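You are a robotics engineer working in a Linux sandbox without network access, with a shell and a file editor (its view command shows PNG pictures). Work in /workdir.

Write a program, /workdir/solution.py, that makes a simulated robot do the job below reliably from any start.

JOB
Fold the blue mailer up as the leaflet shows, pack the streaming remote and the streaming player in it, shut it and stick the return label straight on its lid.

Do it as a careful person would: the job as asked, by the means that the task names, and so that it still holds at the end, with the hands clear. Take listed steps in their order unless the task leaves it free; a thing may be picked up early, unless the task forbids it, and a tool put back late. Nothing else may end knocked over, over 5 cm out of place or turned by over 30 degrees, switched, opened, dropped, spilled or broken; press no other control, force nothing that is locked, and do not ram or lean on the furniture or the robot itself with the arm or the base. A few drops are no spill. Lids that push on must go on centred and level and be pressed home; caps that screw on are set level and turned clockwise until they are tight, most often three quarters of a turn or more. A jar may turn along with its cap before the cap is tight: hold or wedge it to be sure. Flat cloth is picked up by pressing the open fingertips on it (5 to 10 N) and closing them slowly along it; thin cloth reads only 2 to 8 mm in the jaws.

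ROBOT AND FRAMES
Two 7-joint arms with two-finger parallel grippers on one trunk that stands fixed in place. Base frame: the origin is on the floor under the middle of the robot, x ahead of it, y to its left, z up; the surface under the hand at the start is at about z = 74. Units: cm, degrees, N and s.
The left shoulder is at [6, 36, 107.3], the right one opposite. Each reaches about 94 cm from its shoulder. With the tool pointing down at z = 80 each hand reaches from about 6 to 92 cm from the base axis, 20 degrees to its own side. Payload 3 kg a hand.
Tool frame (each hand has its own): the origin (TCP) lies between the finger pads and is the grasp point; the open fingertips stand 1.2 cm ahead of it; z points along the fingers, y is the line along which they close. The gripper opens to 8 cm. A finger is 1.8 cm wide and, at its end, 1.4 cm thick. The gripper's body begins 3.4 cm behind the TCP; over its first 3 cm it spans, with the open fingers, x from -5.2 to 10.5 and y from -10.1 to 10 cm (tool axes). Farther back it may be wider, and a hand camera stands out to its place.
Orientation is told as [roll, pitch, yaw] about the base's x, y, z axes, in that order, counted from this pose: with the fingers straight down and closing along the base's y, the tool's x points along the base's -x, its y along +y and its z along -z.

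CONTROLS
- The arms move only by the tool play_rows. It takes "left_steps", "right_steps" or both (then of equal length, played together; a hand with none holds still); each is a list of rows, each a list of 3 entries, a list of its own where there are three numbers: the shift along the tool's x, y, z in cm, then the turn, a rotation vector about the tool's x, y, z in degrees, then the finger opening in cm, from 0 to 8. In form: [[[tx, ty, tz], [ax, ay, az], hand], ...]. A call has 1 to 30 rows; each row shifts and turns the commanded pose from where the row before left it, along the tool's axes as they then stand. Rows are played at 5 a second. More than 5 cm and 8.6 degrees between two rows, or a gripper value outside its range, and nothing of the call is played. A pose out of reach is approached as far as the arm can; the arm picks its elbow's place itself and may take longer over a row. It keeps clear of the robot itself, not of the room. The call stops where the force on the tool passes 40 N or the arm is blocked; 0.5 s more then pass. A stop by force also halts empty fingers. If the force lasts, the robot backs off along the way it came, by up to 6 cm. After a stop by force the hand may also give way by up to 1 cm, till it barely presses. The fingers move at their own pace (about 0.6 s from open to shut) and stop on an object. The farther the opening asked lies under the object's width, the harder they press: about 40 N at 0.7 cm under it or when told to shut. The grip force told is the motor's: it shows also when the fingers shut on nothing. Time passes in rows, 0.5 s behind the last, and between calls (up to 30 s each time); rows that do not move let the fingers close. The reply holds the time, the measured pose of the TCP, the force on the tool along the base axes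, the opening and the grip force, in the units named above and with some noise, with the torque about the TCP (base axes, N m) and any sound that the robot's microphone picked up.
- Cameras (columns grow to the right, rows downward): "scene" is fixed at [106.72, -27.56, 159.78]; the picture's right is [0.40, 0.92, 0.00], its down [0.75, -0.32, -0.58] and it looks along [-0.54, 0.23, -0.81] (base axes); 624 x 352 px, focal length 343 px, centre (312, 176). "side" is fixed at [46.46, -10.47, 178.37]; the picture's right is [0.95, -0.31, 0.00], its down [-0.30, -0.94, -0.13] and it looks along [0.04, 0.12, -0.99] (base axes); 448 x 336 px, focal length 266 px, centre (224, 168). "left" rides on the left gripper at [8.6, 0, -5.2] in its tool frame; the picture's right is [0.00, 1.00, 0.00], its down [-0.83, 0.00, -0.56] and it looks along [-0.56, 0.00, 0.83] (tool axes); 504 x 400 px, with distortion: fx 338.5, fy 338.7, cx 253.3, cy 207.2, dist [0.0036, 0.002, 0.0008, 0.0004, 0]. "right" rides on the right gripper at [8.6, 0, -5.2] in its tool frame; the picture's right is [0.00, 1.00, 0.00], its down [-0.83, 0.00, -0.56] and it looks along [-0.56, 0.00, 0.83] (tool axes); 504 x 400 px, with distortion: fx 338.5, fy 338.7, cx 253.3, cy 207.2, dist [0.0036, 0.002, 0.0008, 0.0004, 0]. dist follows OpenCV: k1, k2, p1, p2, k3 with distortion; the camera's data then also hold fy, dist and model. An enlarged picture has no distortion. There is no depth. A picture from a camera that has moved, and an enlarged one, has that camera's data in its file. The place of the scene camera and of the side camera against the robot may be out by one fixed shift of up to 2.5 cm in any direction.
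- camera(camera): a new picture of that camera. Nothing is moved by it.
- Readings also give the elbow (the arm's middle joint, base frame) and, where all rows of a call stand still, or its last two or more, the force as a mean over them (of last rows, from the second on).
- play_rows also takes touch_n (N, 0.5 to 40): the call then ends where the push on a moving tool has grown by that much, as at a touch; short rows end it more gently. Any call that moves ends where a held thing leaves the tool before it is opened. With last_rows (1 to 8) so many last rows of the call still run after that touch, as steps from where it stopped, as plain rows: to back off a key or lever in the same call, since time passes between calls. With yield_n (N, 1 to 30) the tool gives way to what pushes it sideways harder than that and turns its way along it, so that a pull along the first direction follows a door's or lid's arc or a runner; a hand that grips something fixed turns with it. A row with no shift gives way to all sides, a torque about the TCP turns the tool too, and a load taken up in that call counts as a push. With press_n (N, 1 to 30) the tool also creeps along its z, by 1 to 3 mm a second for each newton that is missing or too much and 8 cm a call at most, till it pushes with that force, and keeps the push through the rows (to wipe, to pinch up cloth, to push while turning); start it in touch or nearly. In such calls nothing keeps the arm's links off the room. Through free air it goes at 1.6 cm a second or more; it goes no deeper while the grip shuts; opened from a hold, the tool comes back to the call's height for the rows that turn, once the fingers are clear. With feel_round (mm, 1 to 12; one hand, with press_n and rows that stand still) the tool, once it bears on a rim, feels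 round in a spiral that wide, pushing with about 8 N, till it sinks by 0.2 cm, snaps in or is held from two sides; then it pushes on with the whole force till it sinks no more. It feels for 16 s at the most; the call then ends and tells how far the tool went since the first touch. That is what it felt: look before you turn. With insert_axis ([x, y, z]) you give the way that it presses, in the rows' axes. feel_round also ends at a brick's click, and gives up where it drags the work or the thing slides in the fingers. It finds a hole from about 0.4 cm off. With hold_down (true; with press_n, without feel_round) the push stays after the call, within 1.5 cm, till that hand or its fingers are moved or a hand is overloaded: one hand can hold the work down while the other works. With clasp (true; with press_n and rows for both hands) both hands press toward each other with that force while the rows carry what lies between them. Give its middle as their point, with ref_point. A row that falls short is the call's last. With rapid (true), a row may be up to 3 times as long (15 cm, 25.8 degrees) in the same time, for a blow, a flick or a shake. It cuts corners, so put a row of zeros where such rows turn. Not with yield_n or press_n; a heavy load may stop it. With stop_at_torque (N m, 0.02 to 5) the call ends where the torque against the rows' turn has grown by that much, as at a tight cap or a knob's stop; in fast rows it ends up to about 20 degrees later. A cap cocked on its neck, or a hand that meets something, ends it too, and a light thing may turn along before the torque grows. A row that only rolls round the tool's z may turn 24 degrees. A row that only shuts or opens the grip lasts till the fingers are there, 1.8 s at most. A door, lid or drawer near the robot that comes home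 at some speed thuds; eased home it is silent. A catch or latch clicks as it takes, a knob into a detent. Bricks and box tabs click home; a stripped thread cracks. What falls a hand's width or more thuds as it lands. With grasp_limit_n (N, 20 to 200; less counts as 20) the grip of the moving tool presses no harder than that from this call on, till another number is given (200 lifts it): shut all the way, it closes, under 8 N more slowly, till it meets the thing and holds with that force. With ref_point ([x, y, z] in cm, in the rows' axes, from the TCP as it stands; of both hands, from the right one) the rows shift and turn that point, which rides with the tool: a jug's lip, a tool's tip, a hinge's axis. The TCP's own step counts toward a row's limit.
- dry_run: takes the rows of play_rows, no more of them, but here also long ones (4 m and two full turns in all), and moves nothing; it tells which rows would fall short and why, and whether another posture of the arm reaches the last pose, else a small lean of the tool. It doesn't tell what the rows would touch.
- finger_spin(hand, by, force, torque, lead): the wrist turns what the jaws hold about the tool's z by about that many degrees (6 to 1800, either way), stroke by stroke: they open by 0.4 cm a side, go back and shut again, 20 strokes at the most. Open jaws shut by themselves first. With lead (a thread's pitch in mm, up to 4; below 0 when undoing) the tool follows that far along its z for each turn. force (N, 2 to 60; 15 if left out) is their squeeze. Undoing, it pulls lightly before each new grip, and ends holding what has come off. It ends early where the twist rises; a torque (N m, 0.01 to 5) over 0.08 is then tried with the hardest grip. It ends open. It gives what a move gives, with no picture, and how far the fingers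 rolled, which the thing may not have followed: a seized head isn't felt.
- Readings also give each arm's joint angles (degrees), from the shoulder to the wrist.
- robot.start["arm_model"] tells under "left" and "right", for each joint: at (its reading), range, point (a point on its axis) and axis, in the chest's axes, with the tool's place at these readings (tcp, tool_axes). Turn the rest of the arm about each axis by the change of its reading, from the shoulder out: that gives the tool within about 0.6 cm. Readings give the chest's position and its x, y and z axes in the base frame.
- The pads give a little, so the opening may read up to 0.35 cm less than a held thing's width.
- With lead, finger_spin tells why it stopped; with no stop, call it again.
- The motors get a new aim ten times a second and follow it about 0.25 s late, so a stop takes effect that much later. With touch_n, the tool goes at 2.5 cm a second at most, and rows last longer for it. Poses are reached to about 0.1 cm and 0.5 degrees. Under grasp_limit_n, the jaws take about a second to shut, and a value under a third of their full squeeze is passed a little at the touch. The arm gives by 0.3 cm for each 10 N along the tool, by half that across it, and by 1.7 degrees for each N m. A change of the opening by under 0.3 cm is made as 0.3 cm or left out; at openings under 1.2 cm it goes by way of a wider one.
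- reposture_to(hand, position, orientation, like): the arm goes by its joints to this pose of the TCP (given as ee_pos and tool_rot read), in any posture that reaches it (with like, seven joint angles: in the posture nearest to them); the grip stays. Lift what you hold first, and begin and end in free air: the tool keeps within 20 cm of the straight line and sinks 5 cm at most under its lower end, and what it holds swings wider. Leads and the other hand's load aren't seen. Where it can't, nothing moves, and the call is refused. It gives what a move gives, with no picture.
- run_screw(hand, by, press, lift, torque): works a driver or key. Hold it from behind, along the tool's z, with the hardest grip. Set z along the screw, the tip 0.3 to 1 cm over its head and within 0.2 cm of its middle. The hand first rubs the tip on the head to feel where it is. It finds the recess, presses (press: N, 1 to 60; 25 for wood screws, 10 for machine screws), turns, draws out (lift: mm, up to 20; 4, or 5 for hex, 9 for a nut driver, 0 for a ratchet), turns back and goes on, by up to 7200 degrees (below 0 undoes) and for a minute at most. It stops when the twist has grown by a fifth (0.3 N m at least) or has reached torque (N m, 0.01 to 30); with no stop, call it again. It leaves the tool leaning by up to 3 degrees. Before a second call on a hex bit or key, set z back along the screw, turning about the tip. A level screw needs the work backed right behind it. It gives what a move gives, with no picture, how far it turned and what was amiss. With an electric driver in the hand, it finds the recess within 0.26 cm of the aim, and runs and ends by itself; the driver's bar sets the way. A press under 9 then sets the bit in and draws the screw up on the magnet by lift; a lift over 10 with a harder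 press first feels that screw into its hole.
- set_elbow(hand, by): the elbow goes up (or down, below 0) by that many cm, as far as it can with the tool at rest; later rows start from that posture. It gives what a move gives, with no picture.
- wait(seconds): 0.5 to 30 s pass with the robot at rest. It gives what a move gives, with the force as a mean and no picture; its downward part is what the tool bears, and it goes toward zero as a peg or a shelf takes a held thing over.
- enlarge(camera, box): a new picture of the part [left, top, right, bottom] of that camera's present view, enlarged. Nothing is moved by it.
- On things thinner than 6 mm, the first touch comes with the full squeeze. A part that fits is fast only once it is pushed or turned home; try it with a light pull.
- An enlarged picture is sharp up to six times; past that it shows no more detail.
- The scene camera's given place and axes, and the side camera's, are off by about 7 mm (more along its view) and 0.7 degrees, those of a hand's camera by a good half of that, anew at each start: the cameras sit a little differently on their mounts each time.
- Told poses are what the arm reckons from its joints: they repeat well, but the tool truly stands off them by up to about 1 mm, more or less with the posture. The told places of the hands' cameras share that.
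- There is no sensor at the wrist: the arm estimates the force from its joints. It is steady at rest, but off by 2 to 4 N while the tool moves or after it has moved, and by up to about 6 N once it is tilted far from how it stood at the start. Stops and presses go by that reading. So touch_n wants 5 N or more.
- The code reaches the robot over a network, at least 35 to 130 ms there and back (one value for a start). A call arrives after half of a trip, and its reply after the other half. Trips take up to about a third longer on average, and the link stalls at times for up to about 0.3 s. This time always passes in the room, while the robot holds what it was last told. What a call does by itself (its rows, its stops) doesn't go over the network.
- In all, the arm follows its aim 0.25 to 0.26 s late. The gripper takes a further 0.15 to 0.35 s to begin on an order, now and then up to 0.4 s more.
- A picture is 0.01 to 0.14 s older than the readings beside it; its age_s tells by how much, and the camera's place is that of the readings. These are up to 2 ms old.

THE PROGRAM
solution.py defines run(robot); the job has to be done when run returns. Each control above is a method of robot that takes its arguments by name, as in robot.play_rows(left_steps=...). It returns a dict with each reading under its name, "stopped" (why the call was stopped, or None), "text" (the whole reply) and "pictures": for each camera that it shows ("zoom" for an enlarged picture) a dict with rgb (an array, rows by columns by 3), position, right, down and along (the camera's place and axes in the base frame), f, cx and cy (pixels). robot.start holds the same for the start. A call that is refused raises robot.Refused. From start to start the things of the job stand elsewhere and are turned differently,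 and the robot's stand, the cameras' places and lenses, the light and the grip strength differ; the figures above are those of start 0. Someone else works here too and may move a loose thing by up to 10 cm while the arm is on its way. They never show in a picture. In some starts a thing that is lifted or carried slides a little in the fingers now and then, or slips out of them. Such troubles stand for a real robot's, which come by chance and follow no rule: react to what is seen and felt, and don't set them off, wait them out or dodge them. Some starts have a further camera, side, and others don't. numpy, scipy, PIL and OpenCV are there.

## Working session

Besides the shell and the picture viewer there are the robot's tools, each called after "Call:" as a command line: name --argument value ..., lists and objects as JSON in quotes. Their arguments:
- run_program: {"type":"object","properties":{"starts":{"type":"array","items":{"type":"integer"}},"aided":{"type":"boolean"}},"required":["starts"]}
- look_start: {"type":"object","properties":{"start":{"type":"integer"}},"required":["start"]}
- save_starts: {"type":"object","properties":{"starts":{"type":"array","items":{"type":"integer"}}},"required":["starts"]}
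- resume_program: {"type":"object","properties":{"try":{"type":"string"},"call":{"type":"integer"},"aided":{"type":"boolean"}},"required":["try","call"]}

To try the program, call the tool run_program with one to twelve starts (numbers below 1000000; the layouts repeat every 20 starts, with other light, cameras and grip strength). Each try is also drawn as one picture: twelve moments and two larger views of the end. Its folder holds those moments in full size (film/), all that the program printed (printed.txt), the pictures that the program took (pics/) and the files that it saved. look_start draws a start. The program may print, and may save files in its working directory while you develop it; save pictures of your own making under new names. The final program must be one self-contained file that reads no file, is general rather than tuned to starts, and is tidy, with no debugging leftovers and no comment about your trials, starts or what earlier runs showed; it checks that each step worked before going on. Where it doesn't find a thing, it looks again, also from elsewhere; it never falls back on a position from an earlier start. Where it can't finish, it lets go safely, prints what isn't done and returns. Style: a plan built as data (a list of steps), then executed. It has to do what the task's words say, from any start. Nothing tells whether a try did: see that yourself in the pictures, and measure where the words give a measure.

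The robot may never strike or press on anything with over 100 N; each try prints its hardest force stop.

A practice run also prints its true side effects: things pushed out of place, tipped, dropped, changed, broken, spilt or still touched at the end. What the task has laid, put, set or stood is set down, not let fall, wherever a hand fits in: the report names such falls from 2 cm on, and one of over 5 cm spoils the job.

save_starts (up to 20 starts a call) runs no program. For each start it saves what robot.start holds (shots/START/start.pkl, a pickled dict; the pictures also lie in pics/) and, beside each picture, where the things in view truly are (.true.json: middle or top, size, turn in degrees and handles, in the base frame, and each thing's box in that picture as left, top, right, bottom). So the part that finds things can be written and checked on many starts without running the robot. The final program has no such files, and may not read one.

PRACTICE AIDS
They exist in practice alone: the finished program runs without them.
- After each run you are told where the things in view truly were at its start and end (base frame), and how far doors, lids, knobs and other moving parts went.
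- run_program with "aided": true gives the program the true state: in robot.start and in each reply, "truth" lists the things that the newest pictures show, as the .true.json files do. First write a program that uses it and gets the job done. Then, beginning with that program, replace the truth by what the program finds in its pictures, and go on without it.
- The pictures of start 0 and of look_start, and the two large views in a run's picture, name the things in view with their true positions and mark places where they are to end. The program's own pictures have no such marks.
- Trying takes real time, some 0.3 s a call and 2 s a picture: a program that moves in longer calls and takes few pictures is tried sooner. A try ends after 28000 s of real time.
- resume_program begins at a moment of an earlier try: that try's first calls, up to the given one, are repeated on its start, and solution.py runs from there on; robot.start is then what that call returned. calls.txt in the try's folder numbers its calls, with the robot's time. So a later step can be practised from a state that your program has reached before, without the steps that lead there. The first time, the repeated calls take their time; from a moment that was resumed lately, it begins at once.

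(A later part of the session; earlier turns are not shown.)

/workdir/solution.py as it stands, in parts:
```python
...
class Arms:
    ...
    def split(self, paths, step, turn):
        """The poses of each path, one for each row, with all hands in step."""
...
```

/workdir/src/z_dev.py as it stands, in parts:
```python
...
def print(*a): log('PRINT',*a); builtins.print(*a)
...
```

Call:
run_program --starts '[103,204,305,406,510,611,713,814,919,1002]'

```text
start 103: the program ran to its end; ended at 1354 s after 589 calls; force stops 1, the hardest at 40 N; side effects: none; picture: runs/102_start103/film.png
truly, at the start (base frame, cm): blue mailer middle [55.6, 0.8, 74.1], turned -84.0 degrees; streaming remote middle [54.1, 37.5, 74.8], turned 101.0 degrees; blue mailer inside top [56.0, 0.9, 74.3], turned -84.0 degrees; streaming player middle [68.0, 29.6, 74.8], turned 149.0 degrees; return label middle [56.8, -30.2, 81.5], turned -67.0 degrees; label feeder middle [60.5, -28.6, 77.7], turned -67.0 degrees; blue mailer left inner wall middle [53.5, 19.5, 74.1], turned to 0.0 degrees (shut 90.0, open 0.0); blue mailer right inner wall middle [57.7, -17.9, 74.1], turned to 0.0 degrees (shut 90.0, open 0.0); blue mailer left wall top middle [53.9, 16.3, 74.1], turned to 0.0 degrees (shut 90.0, open 0.0); blue mailer right wall top middle [57.3, -14.7, 74.1], turned to 0.0 degrees (shut 90.0, open 0.0); blue mailer right back ear middle [65.0, -9.6, 74.1], turned to 0.0 degrees (shut 90.0, open 0.0); blue mailer right outer wall middle [57.0, -11.4, 74.1], turned to -0.0 degrees (shut 90.0, open 0.0); blue mailer left back ear middle [62.5, 13.0, 74.1], turned to 0.0 degrees (shut 90.0, open 0.0); blue mailer left outer wall middle [54.3, 13.1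, 74.1], turned to -0.0 degrees (shut 90.0, open 0.0); blue mailer right lid wing middle [73.3, -7.6, 74.1], turned to 0.0 degrees (shut 90.0, open 0.0); blue mailer left lid wing middle [71.0, 13.0, 74.1], turned to 0.0 degrees (shut 90.0, open 0.0)
truly, at the end (base frame, cm): blue mailer middle [55.6, 11.4, 74.1], turned -90.0 degrees; streaming remote middle [55.2, 11.5, 75.1], turned 180.0 degrees; blue mailer inside top [56.0, 11.4, 74.3], turned -90.0 degrees; streaming player middle [55.5, 12.3, 76.7], turned -180.0 degrees; return label middle [55.6, 9.0, 80.0], turned -90.0 degrees; bottom letter boxes door middle [74.7, -60.6, 107.0], turned to 0.0 degrees (shut 0.0, open 105.0); blue mailer left wall top middle [55.6, 20.5, 80.0], turned to 91.4 degrees (shut 90.0, open 0.0); label feeder middle [60.6, -28.6, 77.7], turned -67.0 degrees; blue mailer left front ear middle [52.5, 20.5, 77.0], turned to 89.5 degrees (shut 90.0, open 0.0); blue mailer left outer wall middle [55.6, 20.8, 77.1], turned to 89.5 degrees (shut 90.0, open 0.0); blue mailer left lid wing middle [55.7, 19.6, 77.7], turned to 92.5 degrees (shut 90.0, open 0.0); blue mailer left inner wall middle [55.6, 20.1, 77.1], turned to 87.9 degrees (shut 90.0, open 0.0); blue mailer left back ear middle [58.5, 20.5, 76.9], turned to 89.5 degrees (shut 90.0, open 0.0); blue mailer lid middle [55.6, 11.4, 79.8], turned to 91.5 degrees (shut 90.0, open 0.0); blue mailer front wall middle [50.1, 11.4, 77.1], turned to 89.4 degrees (shut 90.0, open 0.0); blue mailer tuck flap middle [50.4, 11.4, 77.0], turned to 88.1 degrees (shut 90.0, open 0.0)
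truly, parts that move: blue mailer left inner wall turns from 90 (shut) to 0 (open) degrees: 0 at the start, 0 to 106.9 on the way, 87.9 at the end; blue mailer right inner wall turns from 90 (shut) to 0 (open) degrees: 0 at the start, 0 to 112.8 on the way, 95.7 at the end; blue mailer left wall top turns from 90 (shut) to 0 (open) degrees: 0 at the start, -0.2 to 99.1 on the way, 91.4 at the end; blue mailer right wall top turns from 90 (shut) to 0 (open) degrees: 0 at the start, 0 to 94 on the way, 83.6 at the end; blue mailer right back ear turns from 90 (shut) to 0 (open) degrees: 0 at the start, -1.3 to 171.5 on the way, 89.5 at the end; blue mailer right outer wall turns from 90 (shut) to 0 (open) degrees: -0 at the start, -0 to 93.1 on the way, 89.6 at the end; blue mailer left back ear turns from 90 (shut) to 0 (open) degrees: 0 at the start, -1.3 to 160.8 on the way, 89.5 at the end; blue mailer left outer wall turns from 90 (shut) to 0 (open) degrees: -0 at the start, -0 to 90.5 on the way, 89.5 at the end
The mailer is folded, packed, shut and labelled.

start 204: the program ran to its end; ended at 1324 s after 581 calls; force stops 0; side effects: none; picture: runs/102_start204/film.png
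truly, at the start (base frame, cm): blue mailer middle [58.1, -12.5, 74.1], turned -106.0 degrees; streaming remote middle [57.1, 28.4, 74.8], turned 11.0 degrees; blue mailer inside top [58.5, -12.7, 74.3], turned -106.0 degrees; streaming player middle [66.8, 21.1, 74.8], turned -173.0 degrees; return label middle [61.5, -36.7, 81.5], turned -116.0 degrees; blue mailer right outer wall middle [54.7, -24.4, 74.1], turned to -0.0 degrees (shut 90.0, open 0.0); blue mailer right wall top middle [53.8, -27.5, 74.1], turned to 0.0 degrees (shut 90.0, open 0.0); blue mailer right front ear middle [47.1, -21.2, 74.1], turned to -0.0 degrees (shut 90.0, open 0.0); blue mailer right inner wall middle [52.9, -30.6, 74.1], turned to 0.0 degrees (shut 90.0, open 0.0); blue mailer right back ear middle [62.9, -25.7, 74.1], turned to 0.0 degrees (shut 90.0, open 0.0); blue mailer front wall middle [50.1, -10.3, 74.1], turned to 0.0 degrees (shut 90.0, open 0.0); blue mailer back wall middle [66.1, -14.8, 74.1], turned to -0.0 degrees (shut 90.0, open 0.0); label feeder middle [65.1, -38.5, 77.7], turned -116.0 degrees; blue mailer right lid wing middle [71.2, -27.1, 74.1], turned to 0.0 degrees (shut 90.0, open 0.0); blue mailer left inner wall middle [63.2, 5.5, 74.1], turned to 0.0 degrees (shut 90.0, open 0.0); blue mailer lid middle [74.0, -17.1, 74.1], turned to -0.0 degrees (shut 90.0, open 0.0)
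truly, at the end (base frame, cm): blue mailer middle [55.1, 2.6, 74.1], turned -90.0 degrees; streaming remote middle [55.0, 2.7, 75.1], turned -1.0 degrees; blue mailer inside top [55.5, 2.6, 74.3], turned -90.0 degrees; streaming player middle [55.2, 3.4, 76.7], turned 180.0 degrees; return label middle [55.0, 0.7, 80.0], turned -90.0 degrees; label feeder middle [65.1, -38.5, 77.7], turned -116.0 degrees; blue mailer left wall top middle [55.2, 11.7, 80.1], turned to 84.9 degrees (shut 90.0, open 0.0); blue mailer left outer wall middle [55.2, 12.0, 77.1], turned to 89.5 degrees (shut 90.0, open 0.0); blue mailer left front ear middle [52.1, 11.7, 77.0], turned to 89.5 degrees (shut 90.0, open 0.0); blue mailer left lid wing middle [55.3, 10.8, 77.7], turned to 90.9 degrees (shut 90.0, open 0.0); blue mailer left inner wall middle [55.2, 11.3, 77.2], turned to 94.4 degrees (shut 90.0, open 0.0); blue mailer left back ear middle [58.1, 11.6, 76.9], turned to 89.5 degrees (shut 90.0, open 0.0); blue mailer right wall top middle [55.1, -6.4, 80.0], turned to 90.8 degrees (shut 90.0, open 0.0)
truly, parts that move: blue mailer right outer wall turns from 90 (shut) to 0 (open) degrees: -0 at the start, -0 to 93.7 on the way, 89.5 at the end; blue mailer right wall top turns from 90 (shut) to 0 (open) degrees: 0 at the start, 0 to 95.3 on the way, 90.8 at the end; blue mailer right front ear turns from 90 (shut) to 0 (open) degrees: -0 at the start, -39.3 to 143.8 on the way, 89.5 at the end; blue mailer right inner wall turns from 90 (shut) to 0 (open) degrees: 0 at the start, 0 to 116 on the way, 88.5 at the end; blue mailer right back ear turns from 90 (shut) to 0 (open) degrees: 0 at the start, -1.3 to 170.8 on the way, 89.5 at the end; blue mailer front wall turns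 from 90 (shut) to 0 (open) degrees: 0 at the start, 0 to 153.5 on the way, 89.4 at the end; blue mailer back wall turns from 90 (shut) to 0 (open) degrees: -0 at the start, -0.5 to 136.2 on the way, 91 at the end; blue mailer right lid wing turns from 90 (shut) to 0 (open) degrees: 0 at the start, -6.4 to 172 on the way, 92.8 at the end
The mailer is folded, packed, shut and labelled.

start 305: the program ran to its end; ended at 1370 s after 585 calls; force stops 2, the hardest at 40 N; side effects: none; picture: runs/102_start305/film.png
truly, at the start (base frame, cm): blue mailer middle [57.1, 1.3, 74.1], turned -107.0 degrees; streaming remote middle [55.5, 28.3, 74.8], turned 64.0 degrees; blue mailer inside top [57.5, 1.2, 74.3], turned -107.0 degrees; streaming player middle [68.0, 27.9, 74.8], turned 154.0 degrees; return label middle [60.6, -35.7, 81.5], turned -55.0 degrees; label feeder middle [63.9, -33.4, 77.7], turned -55.0 degrees; blue mailer left front ear middle [52.6, 14.6, 74.1], turned to -0.0 degrees (shut 90.0, open 0.0); blue mailer right back ear middle [61.6, -12.0, 74.1], turned to 0.0 degrees (shut 90.0, open 0.0); blue mailer right inner wall middle [51.6, -16.7, 74.1], turned to 0.0 degrees (shut 90.0, open 0.0); blue mailer right wall top middle [52.5, -13.6, 74.1], turned to 0.0 degrees (shut 90.0, open 0.0); blue mailer left wall top middle [61.7, 16.2, 74.1], turned to 0.0 degrees (shut 90.0, open 0.0); blue mailer left inner wall middle [62.6, 19.3, 74.1], turned to 0.0 degrees (shut 90.0, open 0.0); blue mailer left outer wall middle [60.7, 13.1, 74.1], turned to -0.0 degrees (shut 90.0, open 0.0); blue mailer right lid wing middle [69.9, -13.5, 74.1], turned to 0.0 degrees (shut 90.0, open 0.0); blue mailer right outer wall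 middle [53.5, -10.5, 74.1], turned to -0.0 degrees (shut 90.0, open 0.0); blue mailer front wall middle [49.1, 3.7, 74.1], turned to 0.0 degrees (shut 90.0, open 0.0)
truly, at the end (base frame, cm): blue mailer middle [55.8, 6.7, 74.1], turned -89.0 degrees; streaming remote middle [55.6, 7.2, 75.1], turned 1.0 degrees; blue mailer inside top [56.2, 6.7, 74.3], turned -89.0 degrees; streaming player middle [55.7, 7.3, 76.7], turned -179.0 degrees; return label middle [55.7, 5.0, 80.0], turned -88.0 degrees; bottom letter boxes door middle [74.7, -60.6, 107.0], turned to 0.0 degrees (shut 0.0, open 105.0); label feeder middle [63.9, -33.4, 77.7], turned -55.0 degrees; blue mailer left wall top middle [55.7, 15.7, 80.1], turned to 88.1 degrees (shut 90.0, open 0.0); blue mailer left outer wall middle [55.7, 16.0, 77.1], turned to 89.5 degrees (shut 90.0, open 0.0); blue mailer left front ear middle [52.6, 15.6, 77.0], turned to 89.5 degrees (shut 90.0, open 0.0); blue mailer left lid wing middle [55.8, 14.8, 77.7], turned to 92.3 degrees (shut 90.0, open 0.0); blue mailer left inner wall middle [55.7, 15.3, 77.2], turned to 91.2 degrees (shut 90.0, open 0.0); blue mailer left back ear middle [58.6, 15.7, 76.9], turned to 89.5 degrees (shut 90.0, open 0.0); blue mailer lid middle [55.9, 6.7, 79.8], turned to 91.5 degrees (shut 90.0, open 0.0)
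truly, parts that move: blue mailer left front ear turns from 90 (shut) to 0 (open) degrees: -0 at the start, -35.9 to 145 on the way, 89.5 at the end; blue mailer right back ear turns from 90 (shut) to 0 (open) degrees: 0 at the start, -1.2 to 165.4 on the way, 89.5 at the end; blue mailer right inner wall turns from 90 (shut) to 0 (open) degrees: 0 at the start, 0 to 110.9 on the way, 92 at the end; blue mailer right wall top turns from 90 (shut) to 0 (open) degrees: 0 at the start, 0 to 94.2 on the way, 87.3 at the end; blue mailer left wall top turns from 90 (shut) to 0 (open) degrees: 0 at the start, -0.2 to 99 on the way, 88.1 at the end; blue mailer left inner wall turns from 90 (shut) to 0 (open) degrees: 0 at the start, 0 to 106.8 on the way, 91.2 at the end; blue mailer left outer wall turns from 90 (shut) to 0 (open) degrees: -0 at the start, -0 to 90.5 on the way, 89.5 at the end; blue mailer right lid wing turns from 90 (shut) to 0 (open) degrees: 0 at the start, -5.1 to 172 on the way, 92.4 at the end
The mailer is folded, packed, shut and labelled.

start 406: the program ran to its end; ended at 1282 s after 560 calls; force stops 0; side effects: none; picture: runs/102_start406/film.png
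truly, at the start (base frame, cm): blue mailer middle [59.4, -23.2, 74.1], turned -102.0 degrees; streaming remote middle [57.5, 18.6, 74.8], turned 78.0 degrees; blue mailer inside top [59.8, -23.3, 74.3], turned -102.0 degrees; streaming player middle [75.7, 21.1, 74.8], turned -93.0 degrees; return label middle [65.6, -50.1, 81.5], turned -75.0 degrees; blue mailer right wall top middle [56.1, -38.4, 74.1], turned to 0.0 degrees (shut 90.0, open 0.0); blue mailer right inner wall middle [55.4, -41.5, 74.1], turned to 0.0 degrees (shut 90.0, open 0.0); blue mailer right outer wall middle [56.8, -35.2, 74.1], turned to -0.0 degrees (shut 90.0, open 0.0); label feeder middle [69.5, -49.1, 77.7], turned -75.0 degrees; blue mailer right back ear middle [65.0, -36.0, 74.1], turned to 0.0 degrees (shut 90.0, open 0.0); blue mailer right front ear middle [49.0, -32.5, 74.1], turned to -0.0 degrees (shut 90.0, open 0.0); blue mailer right lid wing middle [73.4, -36.8, 74.1], turned to 0.0 degrees (shut 90.0, open 0.0); blue mailer back wall middle [67.6, -25.0, 74.1], turned to -0.0 degrees (shut 90.0, open 0.0); blue mailer front wall middle [51.3, -21.4, 74.1], turned to 0.0 degrees (shut 90.0, open 0.0); blue mailer left inner wall middle [63.5, -4.8, 74.1], turned to 0.0 degrees (shut 90.0, open 0.0); blue mailer left wall top middle [62.8, -7.9, 74.1], turned to 0.0 degrees (shut 90.0, open 0.0)
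truly, at the end (base frame, cm): blue mailer middle [57.3, -0.2, 74.1], turned -88.0 degrees; streaming remote middle [57.2, 0.3, 75.1], turned 2.0 degrees; blue mailer inside top [57.7, -0.2, 74.3], turned -88.0 degrees; streaming player middle [57.2, 0.1, 76.7], turned -178.0 degrees; return label middle [57.6, -2.1, 80.0], turned -87.0 degrees; label feeder middle [69.5, -49.1, 77.7], turned -75.0 degrees; blue mailer right wall top middle [57.6, -9.2, 80.1], turned to 88.9 degrees (shut 90.0, open 0.0); blue mailer left wall top middle [56.9, 8.8, 80.1], turned to 86.3 degrees (shut 90.0, open 0.0); blue mailer right outer wall middle [57.6, -9.6, 77.1], turned to 89.5 degrees (shut 90.0, open 0.0); blue mailer left outer wall middle [56.9, 9.1, 77.1], turned to 89.5 degrees (shut 90.0, open 0.0); blue mailer left front ear middle [53.9, 8.7, 77.0], turned to 89.5 degrees (shut 90.0, open 0.0)
truly, parts that move: blue mailer right wall top turns from 90 (shut) to 0 (open) degrees: 0 at the start, 0 to 95.1 on the way, 88.9 at the end; blue mailer right inner wall turns from 90 (shut) to 0 (open) degrees: 0 at the start, 0 to 110.5 on the way, 90.4 at the end; blue mailer right outer wall turns from 90 (shut) to 0 (open) degrees: -0 at the start, -0 to 93.6 on the way, 89.5 at the end; blue mailer right back ear turns from 90 (shut) to 0 (open) degrees: 0 at the start, -1.3 to 166.8 on the way, 89.5 at the end; blue mailer right front ear turns from 90 (shut) to 0 (open) degrees: -0 at the start, -38 to 145 on the way, 89.5 at the end; blue mailer right lid wing turns from 90 (shut) to 0 (open) degrees: 0 at the start, -6.3 to 172 on the way, 91.8 at the end; blue mailer back wall turns from 90 (shut) to 0 (open) degrees: -0 at the start, -0.5 to 136 on the way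, 91 at the end; blue mailer front wall turns from 90 (shut) to 0 (open) degrees: 0 at the start, 0 to 152.7 on the way, 89.4 at the end
The mailer is folded, packed, shut and labelled.

start 510: the program ran to its end; ended at 1561 s after 690 calls; force stops 4, the hardest at 41 N; side effects: none; picture: runs/102_start510/film.png
truly, at the start (base frame, cm): blue mailer middle [43.6, -6.7, 74.1], turned -123.0 degrees; streaming remote middle [37.6, 30.5, 74.8], turned 105.0 degrees; blue mailer inside top [43.9, -6.9, 74.3], turned -123.0 degrees; streaming player middle [52.0, 26.8, 74.8], turned -85.0 degrees; return label middle [46.1, -36.0, 81.5], turned -105.0 degrees; blue mailer right lid wing middle [52.0, -24.4, 74.1], turned to 0.0 degrees (shut 90.0, open 0.0); label feeder middle [50.0, -37.1, 77.7], turned -105.0 degrees; blue mailer tuck flap middle [64.1, -19.9, 74.1], turned to -0.0 degrees (shut 90.0, open 0.0); blue mailer lid middle [57.5, -15.6, 74.1], turned to -0.0 degrees (shut 90.0, open 0.0); blue mailer right back ear middle [44.4, -20.7, 74.1], turned to 0.0 degrees (shut 90.0, open 0.0); blue mailer back wall middle [50.6, -11.2, 74.1], turned to -0.0 degrees (shut 90.0, open 0.0); blue mailer left inner wall middle [53.8, 9.1, 74.1], turned to 0.0 degrees (shut 90.0, open 0.0); blue mailer left front ear middle [42.8, 7.3, 74.1], turned to -0.0 degrees (shut 90.0, open 0.0); blue mailer left wall top middle [52.0, 6.4, 74.1], turned to 0.0 degrees (shut 90.0, open 0.0); blue mailer left lid wing middle [63.2, -6.9, 74.1], turned to 0.0 degrees (shut 90.0, open 0.0); network plug middle [61.6, -43.8, 74.6], turned 90.0 degrees
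truly, at the end (base frame, cm): blue mailer middle [53.1, 2.6, 74.1], turned -90.0 degrees; streaming remote middle [53.0, 2.7, 75.1], turned -180.0 degrees; blue mailer inside top [53.5, 2.6, 74.3], turned -90.0 degrees; streaming player middle [53.2, 3.1, 76.7], turned 0.0 degrees; return label middle [53.0, 0.7, 80.0], turned -91.0 degrees; bottom letter boxes door middle [59.7, -60.6, 107.0], turned to 0.0 degrees (shut 0.0, open 105.0); label feeder middle [50.0, -37.1, 77.7], turned -105.0 degrees; network plug middle [61.6, -43.8, 74.6], turned 90.0 degrees; blue mailer left wall top middle [53.1, 11.6, 80.1], turned to 89.0 degrees (shut 90.0, open 0.0); network plug middle [61.6, -48.2, 74.6], turned 90.0 degrees; teal t-shirt middle [67.9, 53.3, 78.1], its own corners (two of the hem, then the upper outer ends) [[74.4, 53.3, 74.6], [68.3, 53.1, 74.6], [64.5, 62.7, 74.6], [73.0, 45.2, 74.6]], the middle of its top edge [60.4, 56.2, 75.1], 18% lying open; blue mailer left outer wall middle [53.1, 11.9, 77.1], turned to 89.5 degrees (shut 90.0, open 0.0); blue mailer left front ear middle [50.1, 11.6, 77.0], turned to 89.5 degrees (shut 90.0, open 0.0); power plug middle [61.8, -53.8, 74.5], turned 90.0 degrees; blue mailer left lid wing middle [53.2, 10.7, 77.7], turned to 92.5 degrees (shut 90.0, open 0.0); blue mailer left inner wall middle [53.1, 11.2, 77.2], turned to 90.3 degrees (shut 90.0, open 0.0)
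truly, parts that move: blue mailer right lid wing turns from 90 (shut) to 0 (open) degrees: 0 at the start, -5.1 to 172 on the way, 91.9 at the end; blue mailer tuck flap turns from 90 (shut) to 0 (open) degrees: -0 at the start, -1.3 to 121.3 on the way, 88.1 at the end; blue mailer lid turns from 90 (shut) to 0 (open) degrees: -0 at the start, -97.8 to 91.5 on the way, 91.5 at the end; blue mailer right back ear turns from 90 (shut) to 0 (open) degrees: 0 at the start, -1.3 to 169.7 on the way, 89.5 at the end; blue mailer back wall turns from 90 (shut) to 0 (open) degrees: -0 at the start, -0.4 to 136.4 on the way, 91 at the end; blue mailer left inner wall turns from 90 (shut) to 0 (open) degrees: 0 at the start, -0.4 to 104.1 on the way, 90.3 at the end; blue mailer left front ear turns from 90 (shut) to 0 (open) degrees: -0 at the start, -28.5 to 145.7 on the way, 89.5 at the end; blue mailer left wall top turns from 90 (shut) to 0 (open) degrees: 0 at the start, -0.8 to 99.5 on the way, 89 at the end
crease the front wall: the mailer is not to be made out
crease the front wall: the mailer is not to be made out
crease the front wall: the crease front stands at 47 degrees
The mailer is folded, packed, shut and labelled.

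start 611: the program ran to its end; ended at 1337 s after 585 calls; force stops 0; side effects: none; picture: runs/102_start611/film.png
truly, at the start (base frame, cm): blue mailer middle [44.7, -10.9, 74.1], turned -106.0 degrees; streaming remote middle [44.4, 20.9, 74.8], turned -65.0 degrees; blue mailer inside top [45.1, -11.0, 74.3], turned -106.0 degrees; streaming player middle [60.2, 17.0, 74.8], turned -97.0 degrees; return label middle [51.8, -43.6, 81.5], turned -59.0 degrees; label feeder middle [55.3, -41.5, 77.7], turned -59.0 degrees; blue mailer right lid wing middle [57.7, -25.5, 74.1], turned to 0.0 degrees (shut 90.0, open 0.0); blue mailer right back ear middle [49.4, -24.1, 74.1], turned to 0.0 degrees (shut 90.0, open 0.0); blue mailer tuck flap middle [68.1, -17.8, 74.1], turned to -0.0 degrees (shut 90.0, open 0.0); blue mailer lid middle [60.6, -15.6, 74.1], turned to -0.0 degrees (shut 90.0, open 0.0); blue mailer back wall middle [52.8, -13.2, 74.1], turned to -0.0 degrees (shut 90.0, open 0.0); blue mailer right outer wall middle [41.2, -22.7, 74.1], turned to -0.0 degrees (shut 90.0, open 0.0); blue mailer right wall top middle [40.3, -25.8, 74.1], turned to 0.0 degrees (shut 90.0, open 0.0); blue mailer right inner wall middle [39.4, -28.9, 74.1], turned to 0.0 degrees (shut 90.0, open 0.0); mailer leaflet middle [88.9, -15.4, 87.3], turned -87.0 degrees; blue mailer left lid wing middle [63.6, -5.6, 74.1], turned to 0.0 degrees (shut 90.0, open 0.0)
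truly, at the end (base frame, cm): blue mailer middle [55.2, 0.0, 74.1], turned -89.0 degrees; streaming remote middle [55.0, 0.4, 75.1], turned 1.0 degrees; blue mailer inside top [55.6, 0.0, 74.3], turned -89.0 degrees; streaming player middle [55.2, 0.3, 76.7], turned -179.0 degrees; return label middle [55.4, -1.9, 80.0], turned -89.0 degrees; label feeder middle [55.3, -41.5, 77.7], turned -59.0 degrees; teal t-shirt middle [73.0, 43.3, 78.1], its own corners (two of the hem, then the upper outer ends) [[79.4, 43.3, 74.6], [73.3, 43.0, 74.6], [69.5, 52.7, 74.6], [78.0, 35.2, 74.6]], the middle of its top edge [65.5, 46.2, 75.1], 18% lying open; blue mailer left wall top middle [55.0, 9.0, 80.1], turned to 88.1 degrees (shut 90.0, open 0.0); blue mailer right wall top middle [55.3, -9.1, 80.1], turned to 85.9 degrees (shut 90.0, open 0.0); blue mailer left outer wall middle [55.0, 9.3, 77.1], turned to 89.5 degrees (shut 90.0, open 0.0); blue mailer right outer wall middle [55.3, -9.4, 77.1], turned to 89.5 degrees (shut 90.0, open 0.0); blue mailer right front ear middle [52.3, -9.1, 77.0], turned to 89.5 degrees (shut 90.0, open 0.0); network plug middle [66.6, -53.8, 74.6], turned 90.0 degrees; blue mailer left front ear middle [51.9, 8.9, 77.0], turned to 89.5 degrees (shut 90.0, open 0.0); blue mailer left lid wing middle [55.1, 8.1, 77.7], turned to 92.5 degrees (shut 90.0, open 0.0); blue mailer right lid wing middle [55.4, -8.1, 77.7], turned to 92.4 degrees (shut 90.0, open 0.0)
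truly, parts that move: blue mailer right lid wing turns from 90 (shut) to 0 (open) degrees: 0 at the start, -6.2 to 172 on the way, 92.4 at the end; blue mailer right back ear turns from 90 (shut) to 0 (open) degrees: 0 at the start, -1.3 to 166.2 on the way, 89.5 at the end; blue mailer tuck flap turns from 90 (shut) to 0 (open) degrees: -0 at the start, -1.2 to 119.9 on the way, 88.1 at the end; blue mailer lid turns from 90 (shut) to 0 (open) degrees: -0 at the start, -98.5 to 91.5 on the way, 91.5 at the end; blue mailer back wall turns from 90 (shut) to 0 (open) degrees: -0 at the start, -0.1 to 136.1 on the way, 91 at the end; blue mailer right outer wall turns from 90 (shut) to 0 (open) degrees: -0 at the start, -0 to 93.7 on the way, 89.5 at the end; blue mailer right wall top turns from 90 (shut) to 0 (open) degrees: 0 at the start, 0 to 98.5 on the way, 85.9 at the end; blue mailer right inner wall turns from 90 (shut) to 0 (open) degrees: 0 at the start, 0 to 113.6 on the way, 93.3 at the end
The mailer is folded, packed, shut and labelled.

start 713: the program ran to its end; ended at 1357 s after 599 calls; force stops 1, the hardest at 40 N; side effects: none; picture: runs/102_start713/film.png
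truly, at the start (base frame, cm): blue mailer middle [54.5, 0.2, 74.1], turned -79.0 degrees; streaming remote middle [47.2, 38.6, 74.8], turned 169.0 degrees; blue mailer inside top [54.9, 0.3, 74.3], turned -79.0 degrees; streaming player middle [62.5, 30.9, 74.8], turned 157.0 degrees; return label middle [51.2, -34.1, 81.5], turned -104.0 degrees; blue mailer left inner wall middle [51.0, 18.7, 74.1], turned to 0.0 degrees (shut 90.0, open 0.0); blue mailer left wall top middle [51.6, 15.5, 74.1], turned to 0.0 degrees (shut 90.0, open 0.0); blue mailer left back ear middle [60.5, 12.9, 74.1], turned to 0.0 degrees (shut 90.0, open 0.0); label feeder middle [55.1, -35.2, 77.7], turned -104.0 degrees; blue mailer right inner wall middle [57.9, -18.3, 74.1], turned to 0.0 degrees (shut 90.0, open 0.0); blue mailer left lid wing middle [68.9, 13.4, 74.1], turned to 0.0 degrees (shut 90.0, open 0.0); blue mailer right wall top middle [57.3, -15.1, 74.1], turned to 0.0 degrees (shut 90.0, open 0.0); blue mailer left outer wall middle [52.2, 12.3, 74.1], turned to -0.0 degrees (shut 90.0, open 0.0); blue mailer right outer wall middle [56.7, -11.9, 74.1], turned to -0.0 degrees (shut 90.0, open 0.0); blue mailer right back ear middle [64.6, -9.5, 74.1], turned to 0.0 degrees (shut 90.0, open 0.0); blue mailer right front ear middle [48.5, -12.5, 74.1], turned to -0.0 degrees (shut 90.0, open 0.0)
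truly, at the end (base frame, cm): blue mailer middle [55.6, 4.3, 74.1], turned -90.0 degrees; streaming remote middle [55.4, 4.8, 75.1], turned -180.0 degrees; blue mailer inside top [56.0, 4.3, 74.3], turned -90.0 degrees; streaming player middle [55.4, 4.7, 76.7], turned -180.0 degrees; return label middle [55.4, 2.3, 80.0], turned -90.0 degrees; bottom letter boxes door middle [69.7, -60.6, 107.0], turned to 0.0 degrees (shut 0.0, open 105.0); label feeder middle [55.0, -35.2, 77.7], turned -104.0 degrees; blue mailer left wall top middle [55.5, 13.4, 80.1], turned to 84.8 degrees (shut 90.0, open 0.0); blue mailer left outer wall middle [55.5, 13.7, 77.1], turned to 89.5 degrees (shut 90.0, open 0.0); blue mailer left front ear middle [52.5, 13.3, 77.0], turned to 89.5 degrees (shut 90.0, open 0.0); blue mailer left lid wing middle [55.6, 12.4, 77.7], turned to 93.1 degrees (shut 90.0, open 0.0); blue mailer left inner wall middle [55.5, 13.0, 77.2], turned to 94.4 degrees (shut 90.0, open 0.0); blue mailer left back ear middle [58.5, 13.4, 76.9], turned to 89.5 degrees (shut 90.0, open 0.0); network plug middle [71.6, -43.8, 74.6], turned 90.0 degrees; network plug middle [71.6, -48.2, 74.6], turned 90.0 degrees
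truly, parts that move: blue mailer left inner wall turns from 90 (shut) to 0 (open) degrees: 0 at the start, 0 to 104.5 on the way, 94.4 at the end; blue mailer left wall top turns from 90 (shut) to 0 (open) degrees: 0 at the start, -0.3 to 99.4 on the way, 84.8 at the end; blue mailer left back ear turns from 90 (shut) to 0 (open) degrees: 0 at the start, -4.4 to 162.9 on the way, 89.5 at the end; blue mailer right inner wall turns from 90 (shut) to 0 (open) degrees: 0 at the start, 0 to 112.1 on the way, 95.8 at the end; blue mailer left lid wing turns from 90 (shut) to 0 (open) degrees: 0 at the start, 0 to 172 on the way, 93.1 at the end; blue mailer right wall top turns from 90 (shut) to 0 (open) degrees: 0 at the start, 0 to 95.4 on the way, 83.5 at the end; blue mailer left outer wall turns from 90 (shut) to 0 (open) degrees: -0 at the start, -0.1 to 90.4 on the way, 89.5 at the end; blue mailer right outer wall turns from 90 (shut) to 0 (open) degrees: -0 at the start, -0 to 93.5 on the way, 89.6 at the end
The mailer is folded, packed, shut and labelled.

start 814: the program ran to its end; ended at 1388 s after 601 calls; force stops 0; side effects: none; picture: runs/102_start814/film.png
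truly, at the start (base frame, cm): blue mailer middle [56.1, -2.4, 74.1], turned -51.0 degrees; streaming remote middle [53.5, 34.5, 74.8], turned 5.0 degrees; blue mailer inside top [56.4, -2.1, 74.3], turned -51.0 degrees; streaming player middle [69.4, 33.7, 74.8], turned 13.0 degrees; return label middle [61.5, -31.0, 81.5], turned -74.0 degrees; label feeder middle [65.4, -29.9, 77.7], turned -74.0 degrees; blue mailer right inner wall middle [68.0, -17.0, 74.1], turned to 0.0 degrees (shut 90.0, open 0.0); blue mailer right front ear middle [56.9, -16.4, 74.1], turned to -0.0 degrees (shut 90.0, open 0.0); blue mailer right wall top middle [65.9, -14.5, 74.1], turned to 0.0 degrees (shut 90.0, open 0.0); blue mailer right outer wall middle [63.9, -11.9, 74.1], turned to -0.0 degrees (shut 90.0, open 0.0); blue mailer right back ear middle [69.7, -6.0, 74.1], turned to 0.0 degrees (shut 90.0, open 0.0); blue mailer front wall middle [49.7, -7.6, 74.1], turned to 0.0 degrees (shut 90.0, open 0.0); blue mailer left inner wall middle [44.3, 12.2, 74.1], turned to 0.0 degrees (shut 90.0, open 0.0); blue mailer left wall top middle [46.3, 9.7, 74.1], turned to 0.0 degrees (shut 90.0, open 0.0); blue mailer left back ear middle [55.4, 11.6, 74.1], turned to 0.0 degrees (shut 90.0, open 0.0); network plug middle [76.6, -43.8, 74.6], turned 90.0 degrees
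truly, at the end (base frame, cm): blue mailer middle [55.2, 9.6, 74.1], turned -90.0 degrees; streaming remote middle [55.0, 9.8, 75.1], turned 0.0 degrees; blue mailer inside top [55.6, 9.6, 74.3], turned -90.0 degrees; streaming player middle [55.2, 10.5, 76.7], turned 0.0 degrees; return label middle [55.2, 7.4, 80.0], turned -90.0 degrees; blue mailer left wall top middle [55.2, 18.7, 80.1], turned to 90.3 degrees (shut 90.0, open 0.0); label feeder middle [65.4, -29.9, 77.7], turned -74.0 degrees; blue mailer left front ear middle [52.1, 18.7, 77.0], turned to 89.5 degrees (shut 90.0, open 0.0); blue mailer left outer wall middle [55.2, 19.0, 77.1], turned to 89.5 degrees (shut 90.0, open 0.0); blue mailer left lid wing middle [55.3, 17.7, 77.7], turned to 93.0 degrees (shut 90.0, open 0.0); blue mailer left inner wall middle [55.2, 18.3, 77.1], turned to 89.0 degrees (shut 90.0, open 0.0); blue mailer left back ear middle [58.2, 18.7, 76.9], turned to 89.5 degrees (shut 90.0, open 0.0); blue mailer lid middle [55.3, 9.6, 79.8], turned to 91.5 degrees (shut 90.0, open 0.0); blue mailer front wall middle [49.8, 9.6, 77.1], turned to 89.4 degrees (shut 90.0, open 0.0); blue mailer tuck flap middle [50.1, 9.6, 77.0], turned to 88.1 degrees (shut 90.0, open 0.0)
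truly, parts that move: blue mailer right inner wall turns from 90 (shut) to 0 (open) degrees: 0 at the start, 0 to 114.8 on the way, 97.2 at the end; blue mailer right front ear turns from 90 (shut) to 0 (open) degrees: -0 at the start, -34.3 to 147.2 on the way, 89.5 at the end; blue mailer right wall top turns from 90 (shut) to 0 (open) degrees: 0 at the start, 0 to 96.7 on the way, 82 at the end; blue mailer right outer wall turns from 90 (shut) to 0 (open) degrees: -0 at the start, -0 to 93.8 on the way, 89.6 at the end; blue mailer right back ear turns from 90 (shut) to 0 (open) degrees: 0 at the start, -1.3 to 169.1 on the way, 89.5 at the end; blue mailer front wall turns from 90 (shut) to 0 (open) degrees: 0 at the start, 0 to 151.6 on the way, 89.4 at the end; blue mailer left inner wall turns from 90 (shut) to 0 (open) degrees: 0 at the start, 0 to 109 on the way, 89 at the end; blue mailer left wall top turns from 90 (shut) to 0 (open) degrees: 0 at the start, -0.2 to 99.4 on the way, 90.3 at the end
The mailer is folded, packed, shut and labelled.

start 919: the program ran to its end; ended at 1332 s after 585 calls; force stops 1, the hardest at 40 N; side effects: none; picture: runs/102_start919/film.png
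truly, at the start (base frame, cm): blue mailer middle [58.6, -4.1, 74.1], turned -99.0 degrees; streaming remote middle [58.0, 28.8, 74.8], turned 29.0 degrees; blue mailer inside top [59.0, -4.2, 74.3], turned -99.0 degrees; streaming player middle [75.9, 22.7, 74.8], turned 177.0 degrees; return label middle [65.1, -36.7, 81.5], turned -115.0 degrees; label feeder middle [68.7, -38.4, 77.7], turned -115.0 degrees; blue mailer right back ear middle [65.0, -16.6, 74.1], turned to 0.0 degrees (shut 90.0, open 0.0); blue mailer right inner wall middle [55.7, -22.7, 74.1], turned to 0.0 degrees (shut 90.0, open 0.0); blue mailer right wall top middle [56.2, -19.5, 74.1], turned to 0.0 degrees (shut 90.0, open 0.0); blue mailer right lid wing middle [73.4, -16.9, 74.1], turned to 0.0 degrees (shut 90.0, open 0.0); blue mailer right outer wall middle [56.7, -16.3, 74.1], turned to -0.0 degrees (shut 90.0, open 0.0); blue mailer left inner wall middle [61.4, 14.5, 74.1], turned to 0.0 degrees (shut 90.0, open 0.0); blue mailer left wall top middle [61.0, 11.3, 74.1], turned to 0.0 degrees (shut 90.0, open 0.0); blue mailer right front ear middle [48.7, -14.1, 74.1], turned to -0.0 degrees (shut 90.0, open 0.0); blue mailer back wall middle [66.9, -5.4, 74.1], turned to -0.0 degrees (shut 90.0, open 0.0); blue mailer left front ear middle [52.2, 8.3, 74.1], turned to -0.0 degrees (shut 90.0, open 0.0)
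truly, at the end (base frame, cm): blue mailer middle [55.2, 2.6, 74.1], turned -90.0 degrees; streaming remote middle [55.1, 3.4, 75.1], turned -1.0 degrees; blue mailer inside top [55.6, 2.6, 74.3], turned -90.0 degrees; streaming player middle [55.3, 3.2, 76.7], turned 180.0 degrees; return label middle [55.1, 0.6, 80.0], turned -90.0 degrees; label feeder middle [68.7, -38.4, 77.7], turned -115.0 degrees; blue mailer left wall top middle [55.2, 11.6, 80.1], turned to 82.5 degrees (shut 90.0, open 0.0); bottom letter boxes door middle [79.7, -65.6, 107.0], turned to 0.0 degrees (shut 0.0, open 105.0); blue mailer left outer wall middle [55.2, 11.9, 77.1], turned to 89.6 degrees (shut 90.0, open 0.0); blue mailer left front ear middle [52.2, 11.6, 77.0], turned to 89.5 degrees (shut 90.0, open 0.0); blue mailer left lid wing middle [55.3, 10.7, 77.7], turned to 92.5 degrees (shut 90.0, open 0.0); blue mailer left inner wall middle [55.2, 11.2, 77.2], turned to 96.8 degrees (shut 90.0, open 0.0); blue mailer left back ear middle [58.2, 11.6, 76.9], turned to 89.5 degrees (shut 90.0, open 0.0); blue mailer right wall top middle [55.1, -6.4, 80.1], turned to 84.1 degrees (shut 90.0, open 0.0)
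truly, parts that move: blue mailer right back ear turns from 90 (shut) to 0 (open) degrees: 0 at the start, -1.2 to 168.5 on the way, 89.5 at the end; blue mailer right inner wall turns from 90 (shut) to 0 (open) degrees: 0 at the start, 0 to 114.8 on the way, 95.2 at the end; blue mailer right wall top turns from 90 (shut) to 0 (open) degrees: 0 at the start, 0 to 95.7 on the way, 84.1 at the end; blue mailer right lid wing turns from 90 (shut) to 0 (open) degrees: 0 at the start, -3.1 to 172 on the way, 92.7 at the end; blue mailer right outer wall turns from 90 (shut) to 0 (open) degrees: -0 at the start, -0.3 to 93.8 on the way, 89.6 at the end; blue mailer left inner wall turns from 90 (shut) to 0 (open) degrees: 0 at the start, 0 to 112.6 on the way, 96.8 at the end; blue mailer left wall top turns from 90 (shut) to 0 (open) degrees: 0 at the start, -0.2 to 99.4 on the way, 82.5 at the end; blue mailer right front ear turns from 90 (shut) to 0 (open) degrees: -0 at the start, -42.7 to 147.9 on the way, 89.5 at the end
The mailer is folded, packed, shut and labelled.

start 1002: the program ran to its end; ended at 1340 s after 583 calls; force stops 3, the hardest at 40 N; side effects: none; picture: runs/102_start1002/film.png
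truly, at the start (base frame, cm): blue mailer middle [47.0, -14.4, 74.1], turned -114.0 degrees; streaming remote middle [47.8, 19.7, 74.8], turned -15.0 degrees; blue mailer inside top [47.3, -14.5, 74.3], turned -114.0 degrees; streaming player middle [64.2, 20.4, 74.8], turned 121.0 degrees; return label middle [50.6, -45.5, 81.5], turned -94.0 degrees; blue mailer right lid wing middle [57.8, -30.6, 74.1], turned to 0.0 degrees (shut 90.0, open 0.0); blue mailer right back ear middle [49.8, -28.1, 74.1], turned to 0.0 degrees (shut 90.0, open 0.0); label feeder middle [54.6, -45.8, 77.7], turned -94.0 degrees; blue mailer lid middle [62.0, -21.2, 74.1], turned to -0.0 degrees (shut 90.0, open 0.0); blue mailer back wall middle [54.6, -17.8, 74.1], turned to -0.0 degrees (shut 90.0, open 0.0); blue mailer left inner wall middle [54.7, 2.8, 74.1], turned to 0.0 degrees (shut 90.0, open 0.0); blue mailer right outer wall middle [41.9, -25.6, 74.1], turned to -0.0 degrees (shut 90.0, open 0.0); blue mailer tuck flap middle [69.2, -24.4, 74.1], turned to -0.0 degrees (shut 90.0, open 0.0); blue mailer right wall top middle [40.5, -28.6, 74.1], turned to 0.0 degrees (shut 90.0, open 0.0); blue mailer left wall top middle [53.4, -0.2, 74.1], turned to 0.0 degrees (shut 90.0, open 0.0); blue mailer right inner wall middle [39.2, -31.5, 74.1], turned to 0.0 degrees (shut 90.0, open 0.0)
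truly, at the end (base frame, cm): blue mailer middle [56.5, -0.7, 74.1], turned -89.0 degrees; streaming remote middle [56.1, -0.2, 75.1], turned 1.0 degrees; blue mailer inside top [56.9, -0.7, 74.3], turned -89.0 degrees; streaming player middle [56.4, 0.2, 76.7], turned -179.0 degrees; return label middle [56.6, -2.6, 80.0], turned -89.0 degrees; label feeder middle [54.6, -45.8, 77.7], turned -94.0 degrees; blue mailer right wall top middle [56.6, -9.7, 80.1], turned to 82.7 degrees (shut 90.0, open 0.0); blue mailer left wall top middle [56.4, 8.4, 80.0], turned to 90.6 degrees (shut 90.0, open 0.0); teal t-shirt middle [78.0, 38.3, 78.1], its own corners (two of the hem, then the upper outer ends) [[84.4, 38.3, 74.6], [78.3, 38.0, 74.6], [74.5, 47.7, 74.6], [83.0, 30.2, 74.6]], the middle of its top edge [70.5, 41.2, 75.1], 18% lying open; blue mailer right front ear middle [53.6, -9.7, 77.0], turned to 89.5 degrees (shut 90.0, open 0.0); blue mailer right outer wall middle [56.6, -10.0, 77.1], turned to 89.6 degrees (shut 90.0, open 0.0); blue mailer right lid wing middle [56.7, -8.8, 77.7], turned to 91.9 degrees (shut 90.0, open 0.0); blue mailer right inner wall middle [56.6, -9.3, 77.2], turned to 96.6 degrees (shut 90.0, open 0.0)
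truly, parts that move: blue mailer right lid wing turns from 90 (shut) to 0 (open) degrees: 0 at the start, -5.2 to 172 on the way, 91.9 at the end; blue mailer right back ear turns from 90 (shut) to 0 (open) degrees: 0 at the start, -1.3 to 169.3 on the way, 89.5 at the end; blue mailer lid turns from 90 (shut) to 0 (open) degrees: -0 at the start, -99.3 to 91.5 on the way, 91.5 at the end; blue mailer back wall turns from 90 (shut) to 0 (open) degrees: -0 at the start, -0.3 to 124.3 on the way, 91 at the end; blue mailer left inner wall turns from 90 (shut) to 0 (open) degrees: 0 at the start, 0 to 110.7 on the way, 88.6 at the end; blue mailer right outer wall turns from 90 (shut) to 0 (open) degrees: -0 at the start, -0 to 93.5 on the way, 89.6 at the end; blue mailer tuck flap turns from 90 (shut) to 0 (open) degrees: -0 at the start, -1.2 to 119.5 on the way, 88.1 at the end; blue mailer right wall top turns from 90 (shut) to 0 (open) degrees: 0 at the start, 0 to 95.9 on the way, 82.7 at the end
The mailer is folded, packed, shut and labelled.
```

```bash
cd /workdir && cmp solution.py final_v1.py && echo same && ls runs/102_start510 runs/102_start510/film | tr '\n' ' '; python3 - <<'E'
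import glob,cv2,numpy as np
ims=[]
for s in (103,204,305,406,510,611,713,814,919,1002):
    f=sorted(glob.glob(f'runs/102_start{s}/pics/*.png'),key=lambda f:int(f.split('/')[-1].split('_')[0]))
    a=cv2.imread(f[-3]); a=cv2.resize(a[110:310,132:372],(300,250),interpolation=cv2.INTER_CUBIC); cv2.putText(a,str(s),(4,20),0,.7,(0,0,0),2); ims.append(a)
cv2.imwrite('v/a.png',np.vstack([np.hstack(ims[:5]),np.hstack(ims[5:])])); print('ok')
E
```

```text
same
runs/102_start510: calls.txt film film.png pics printed.txt solution.py  runs/102_start510/film: 00_0s.png 01_43s.png 02_104s.png 03_155s.png 04_253s.png 05_354s.png 06_546s.png 07_756s.png 08_949s.png 09_1115s.png 10_1375s.png 11_1561s.png ok
```

View /workdir/v/a.png

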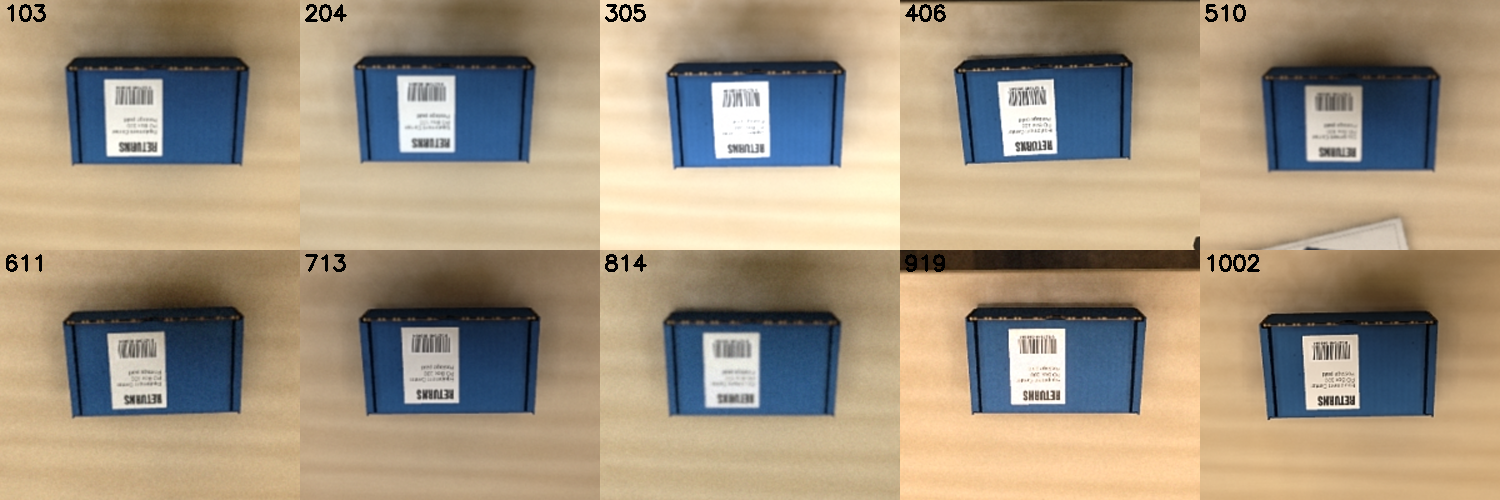

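```bash
cd /workdir && cmp solution.py final_v1.py && echo same && wc -l solution.py && ls runs | tail -15 && ls runs/102_start510 && cat runs/102_start510/printed.txt && ls runs/102_start510/film && ls runs/102_start510/pics | wc -l
```

```text
same
1479 solution.py
099_start56
099_start57
099_start58
100_start42
101_start42
102_start1002
102_start103
102_start204
102_start305
102_start406
102_start510
102_start611
102_start713
102_start814
102_start919
calls.txt
film
film.png
pics
printed.txt
solution.py
crease the front wall: the mailer is not to be made out
crease the front wall: the mailer is not to be made out
crease the front wall: the crease front stands at 47 degrees
The mailer is folded, packed, shut and labelled.
00_0s.png
01_43s.png
02_104s.png
03_155s.png
04_253s.png
05_354s.png
06_546s.png
07_756s.png
08_949s.png
09_1115s.png
10_1375s.png
11_1561s.png
228
```

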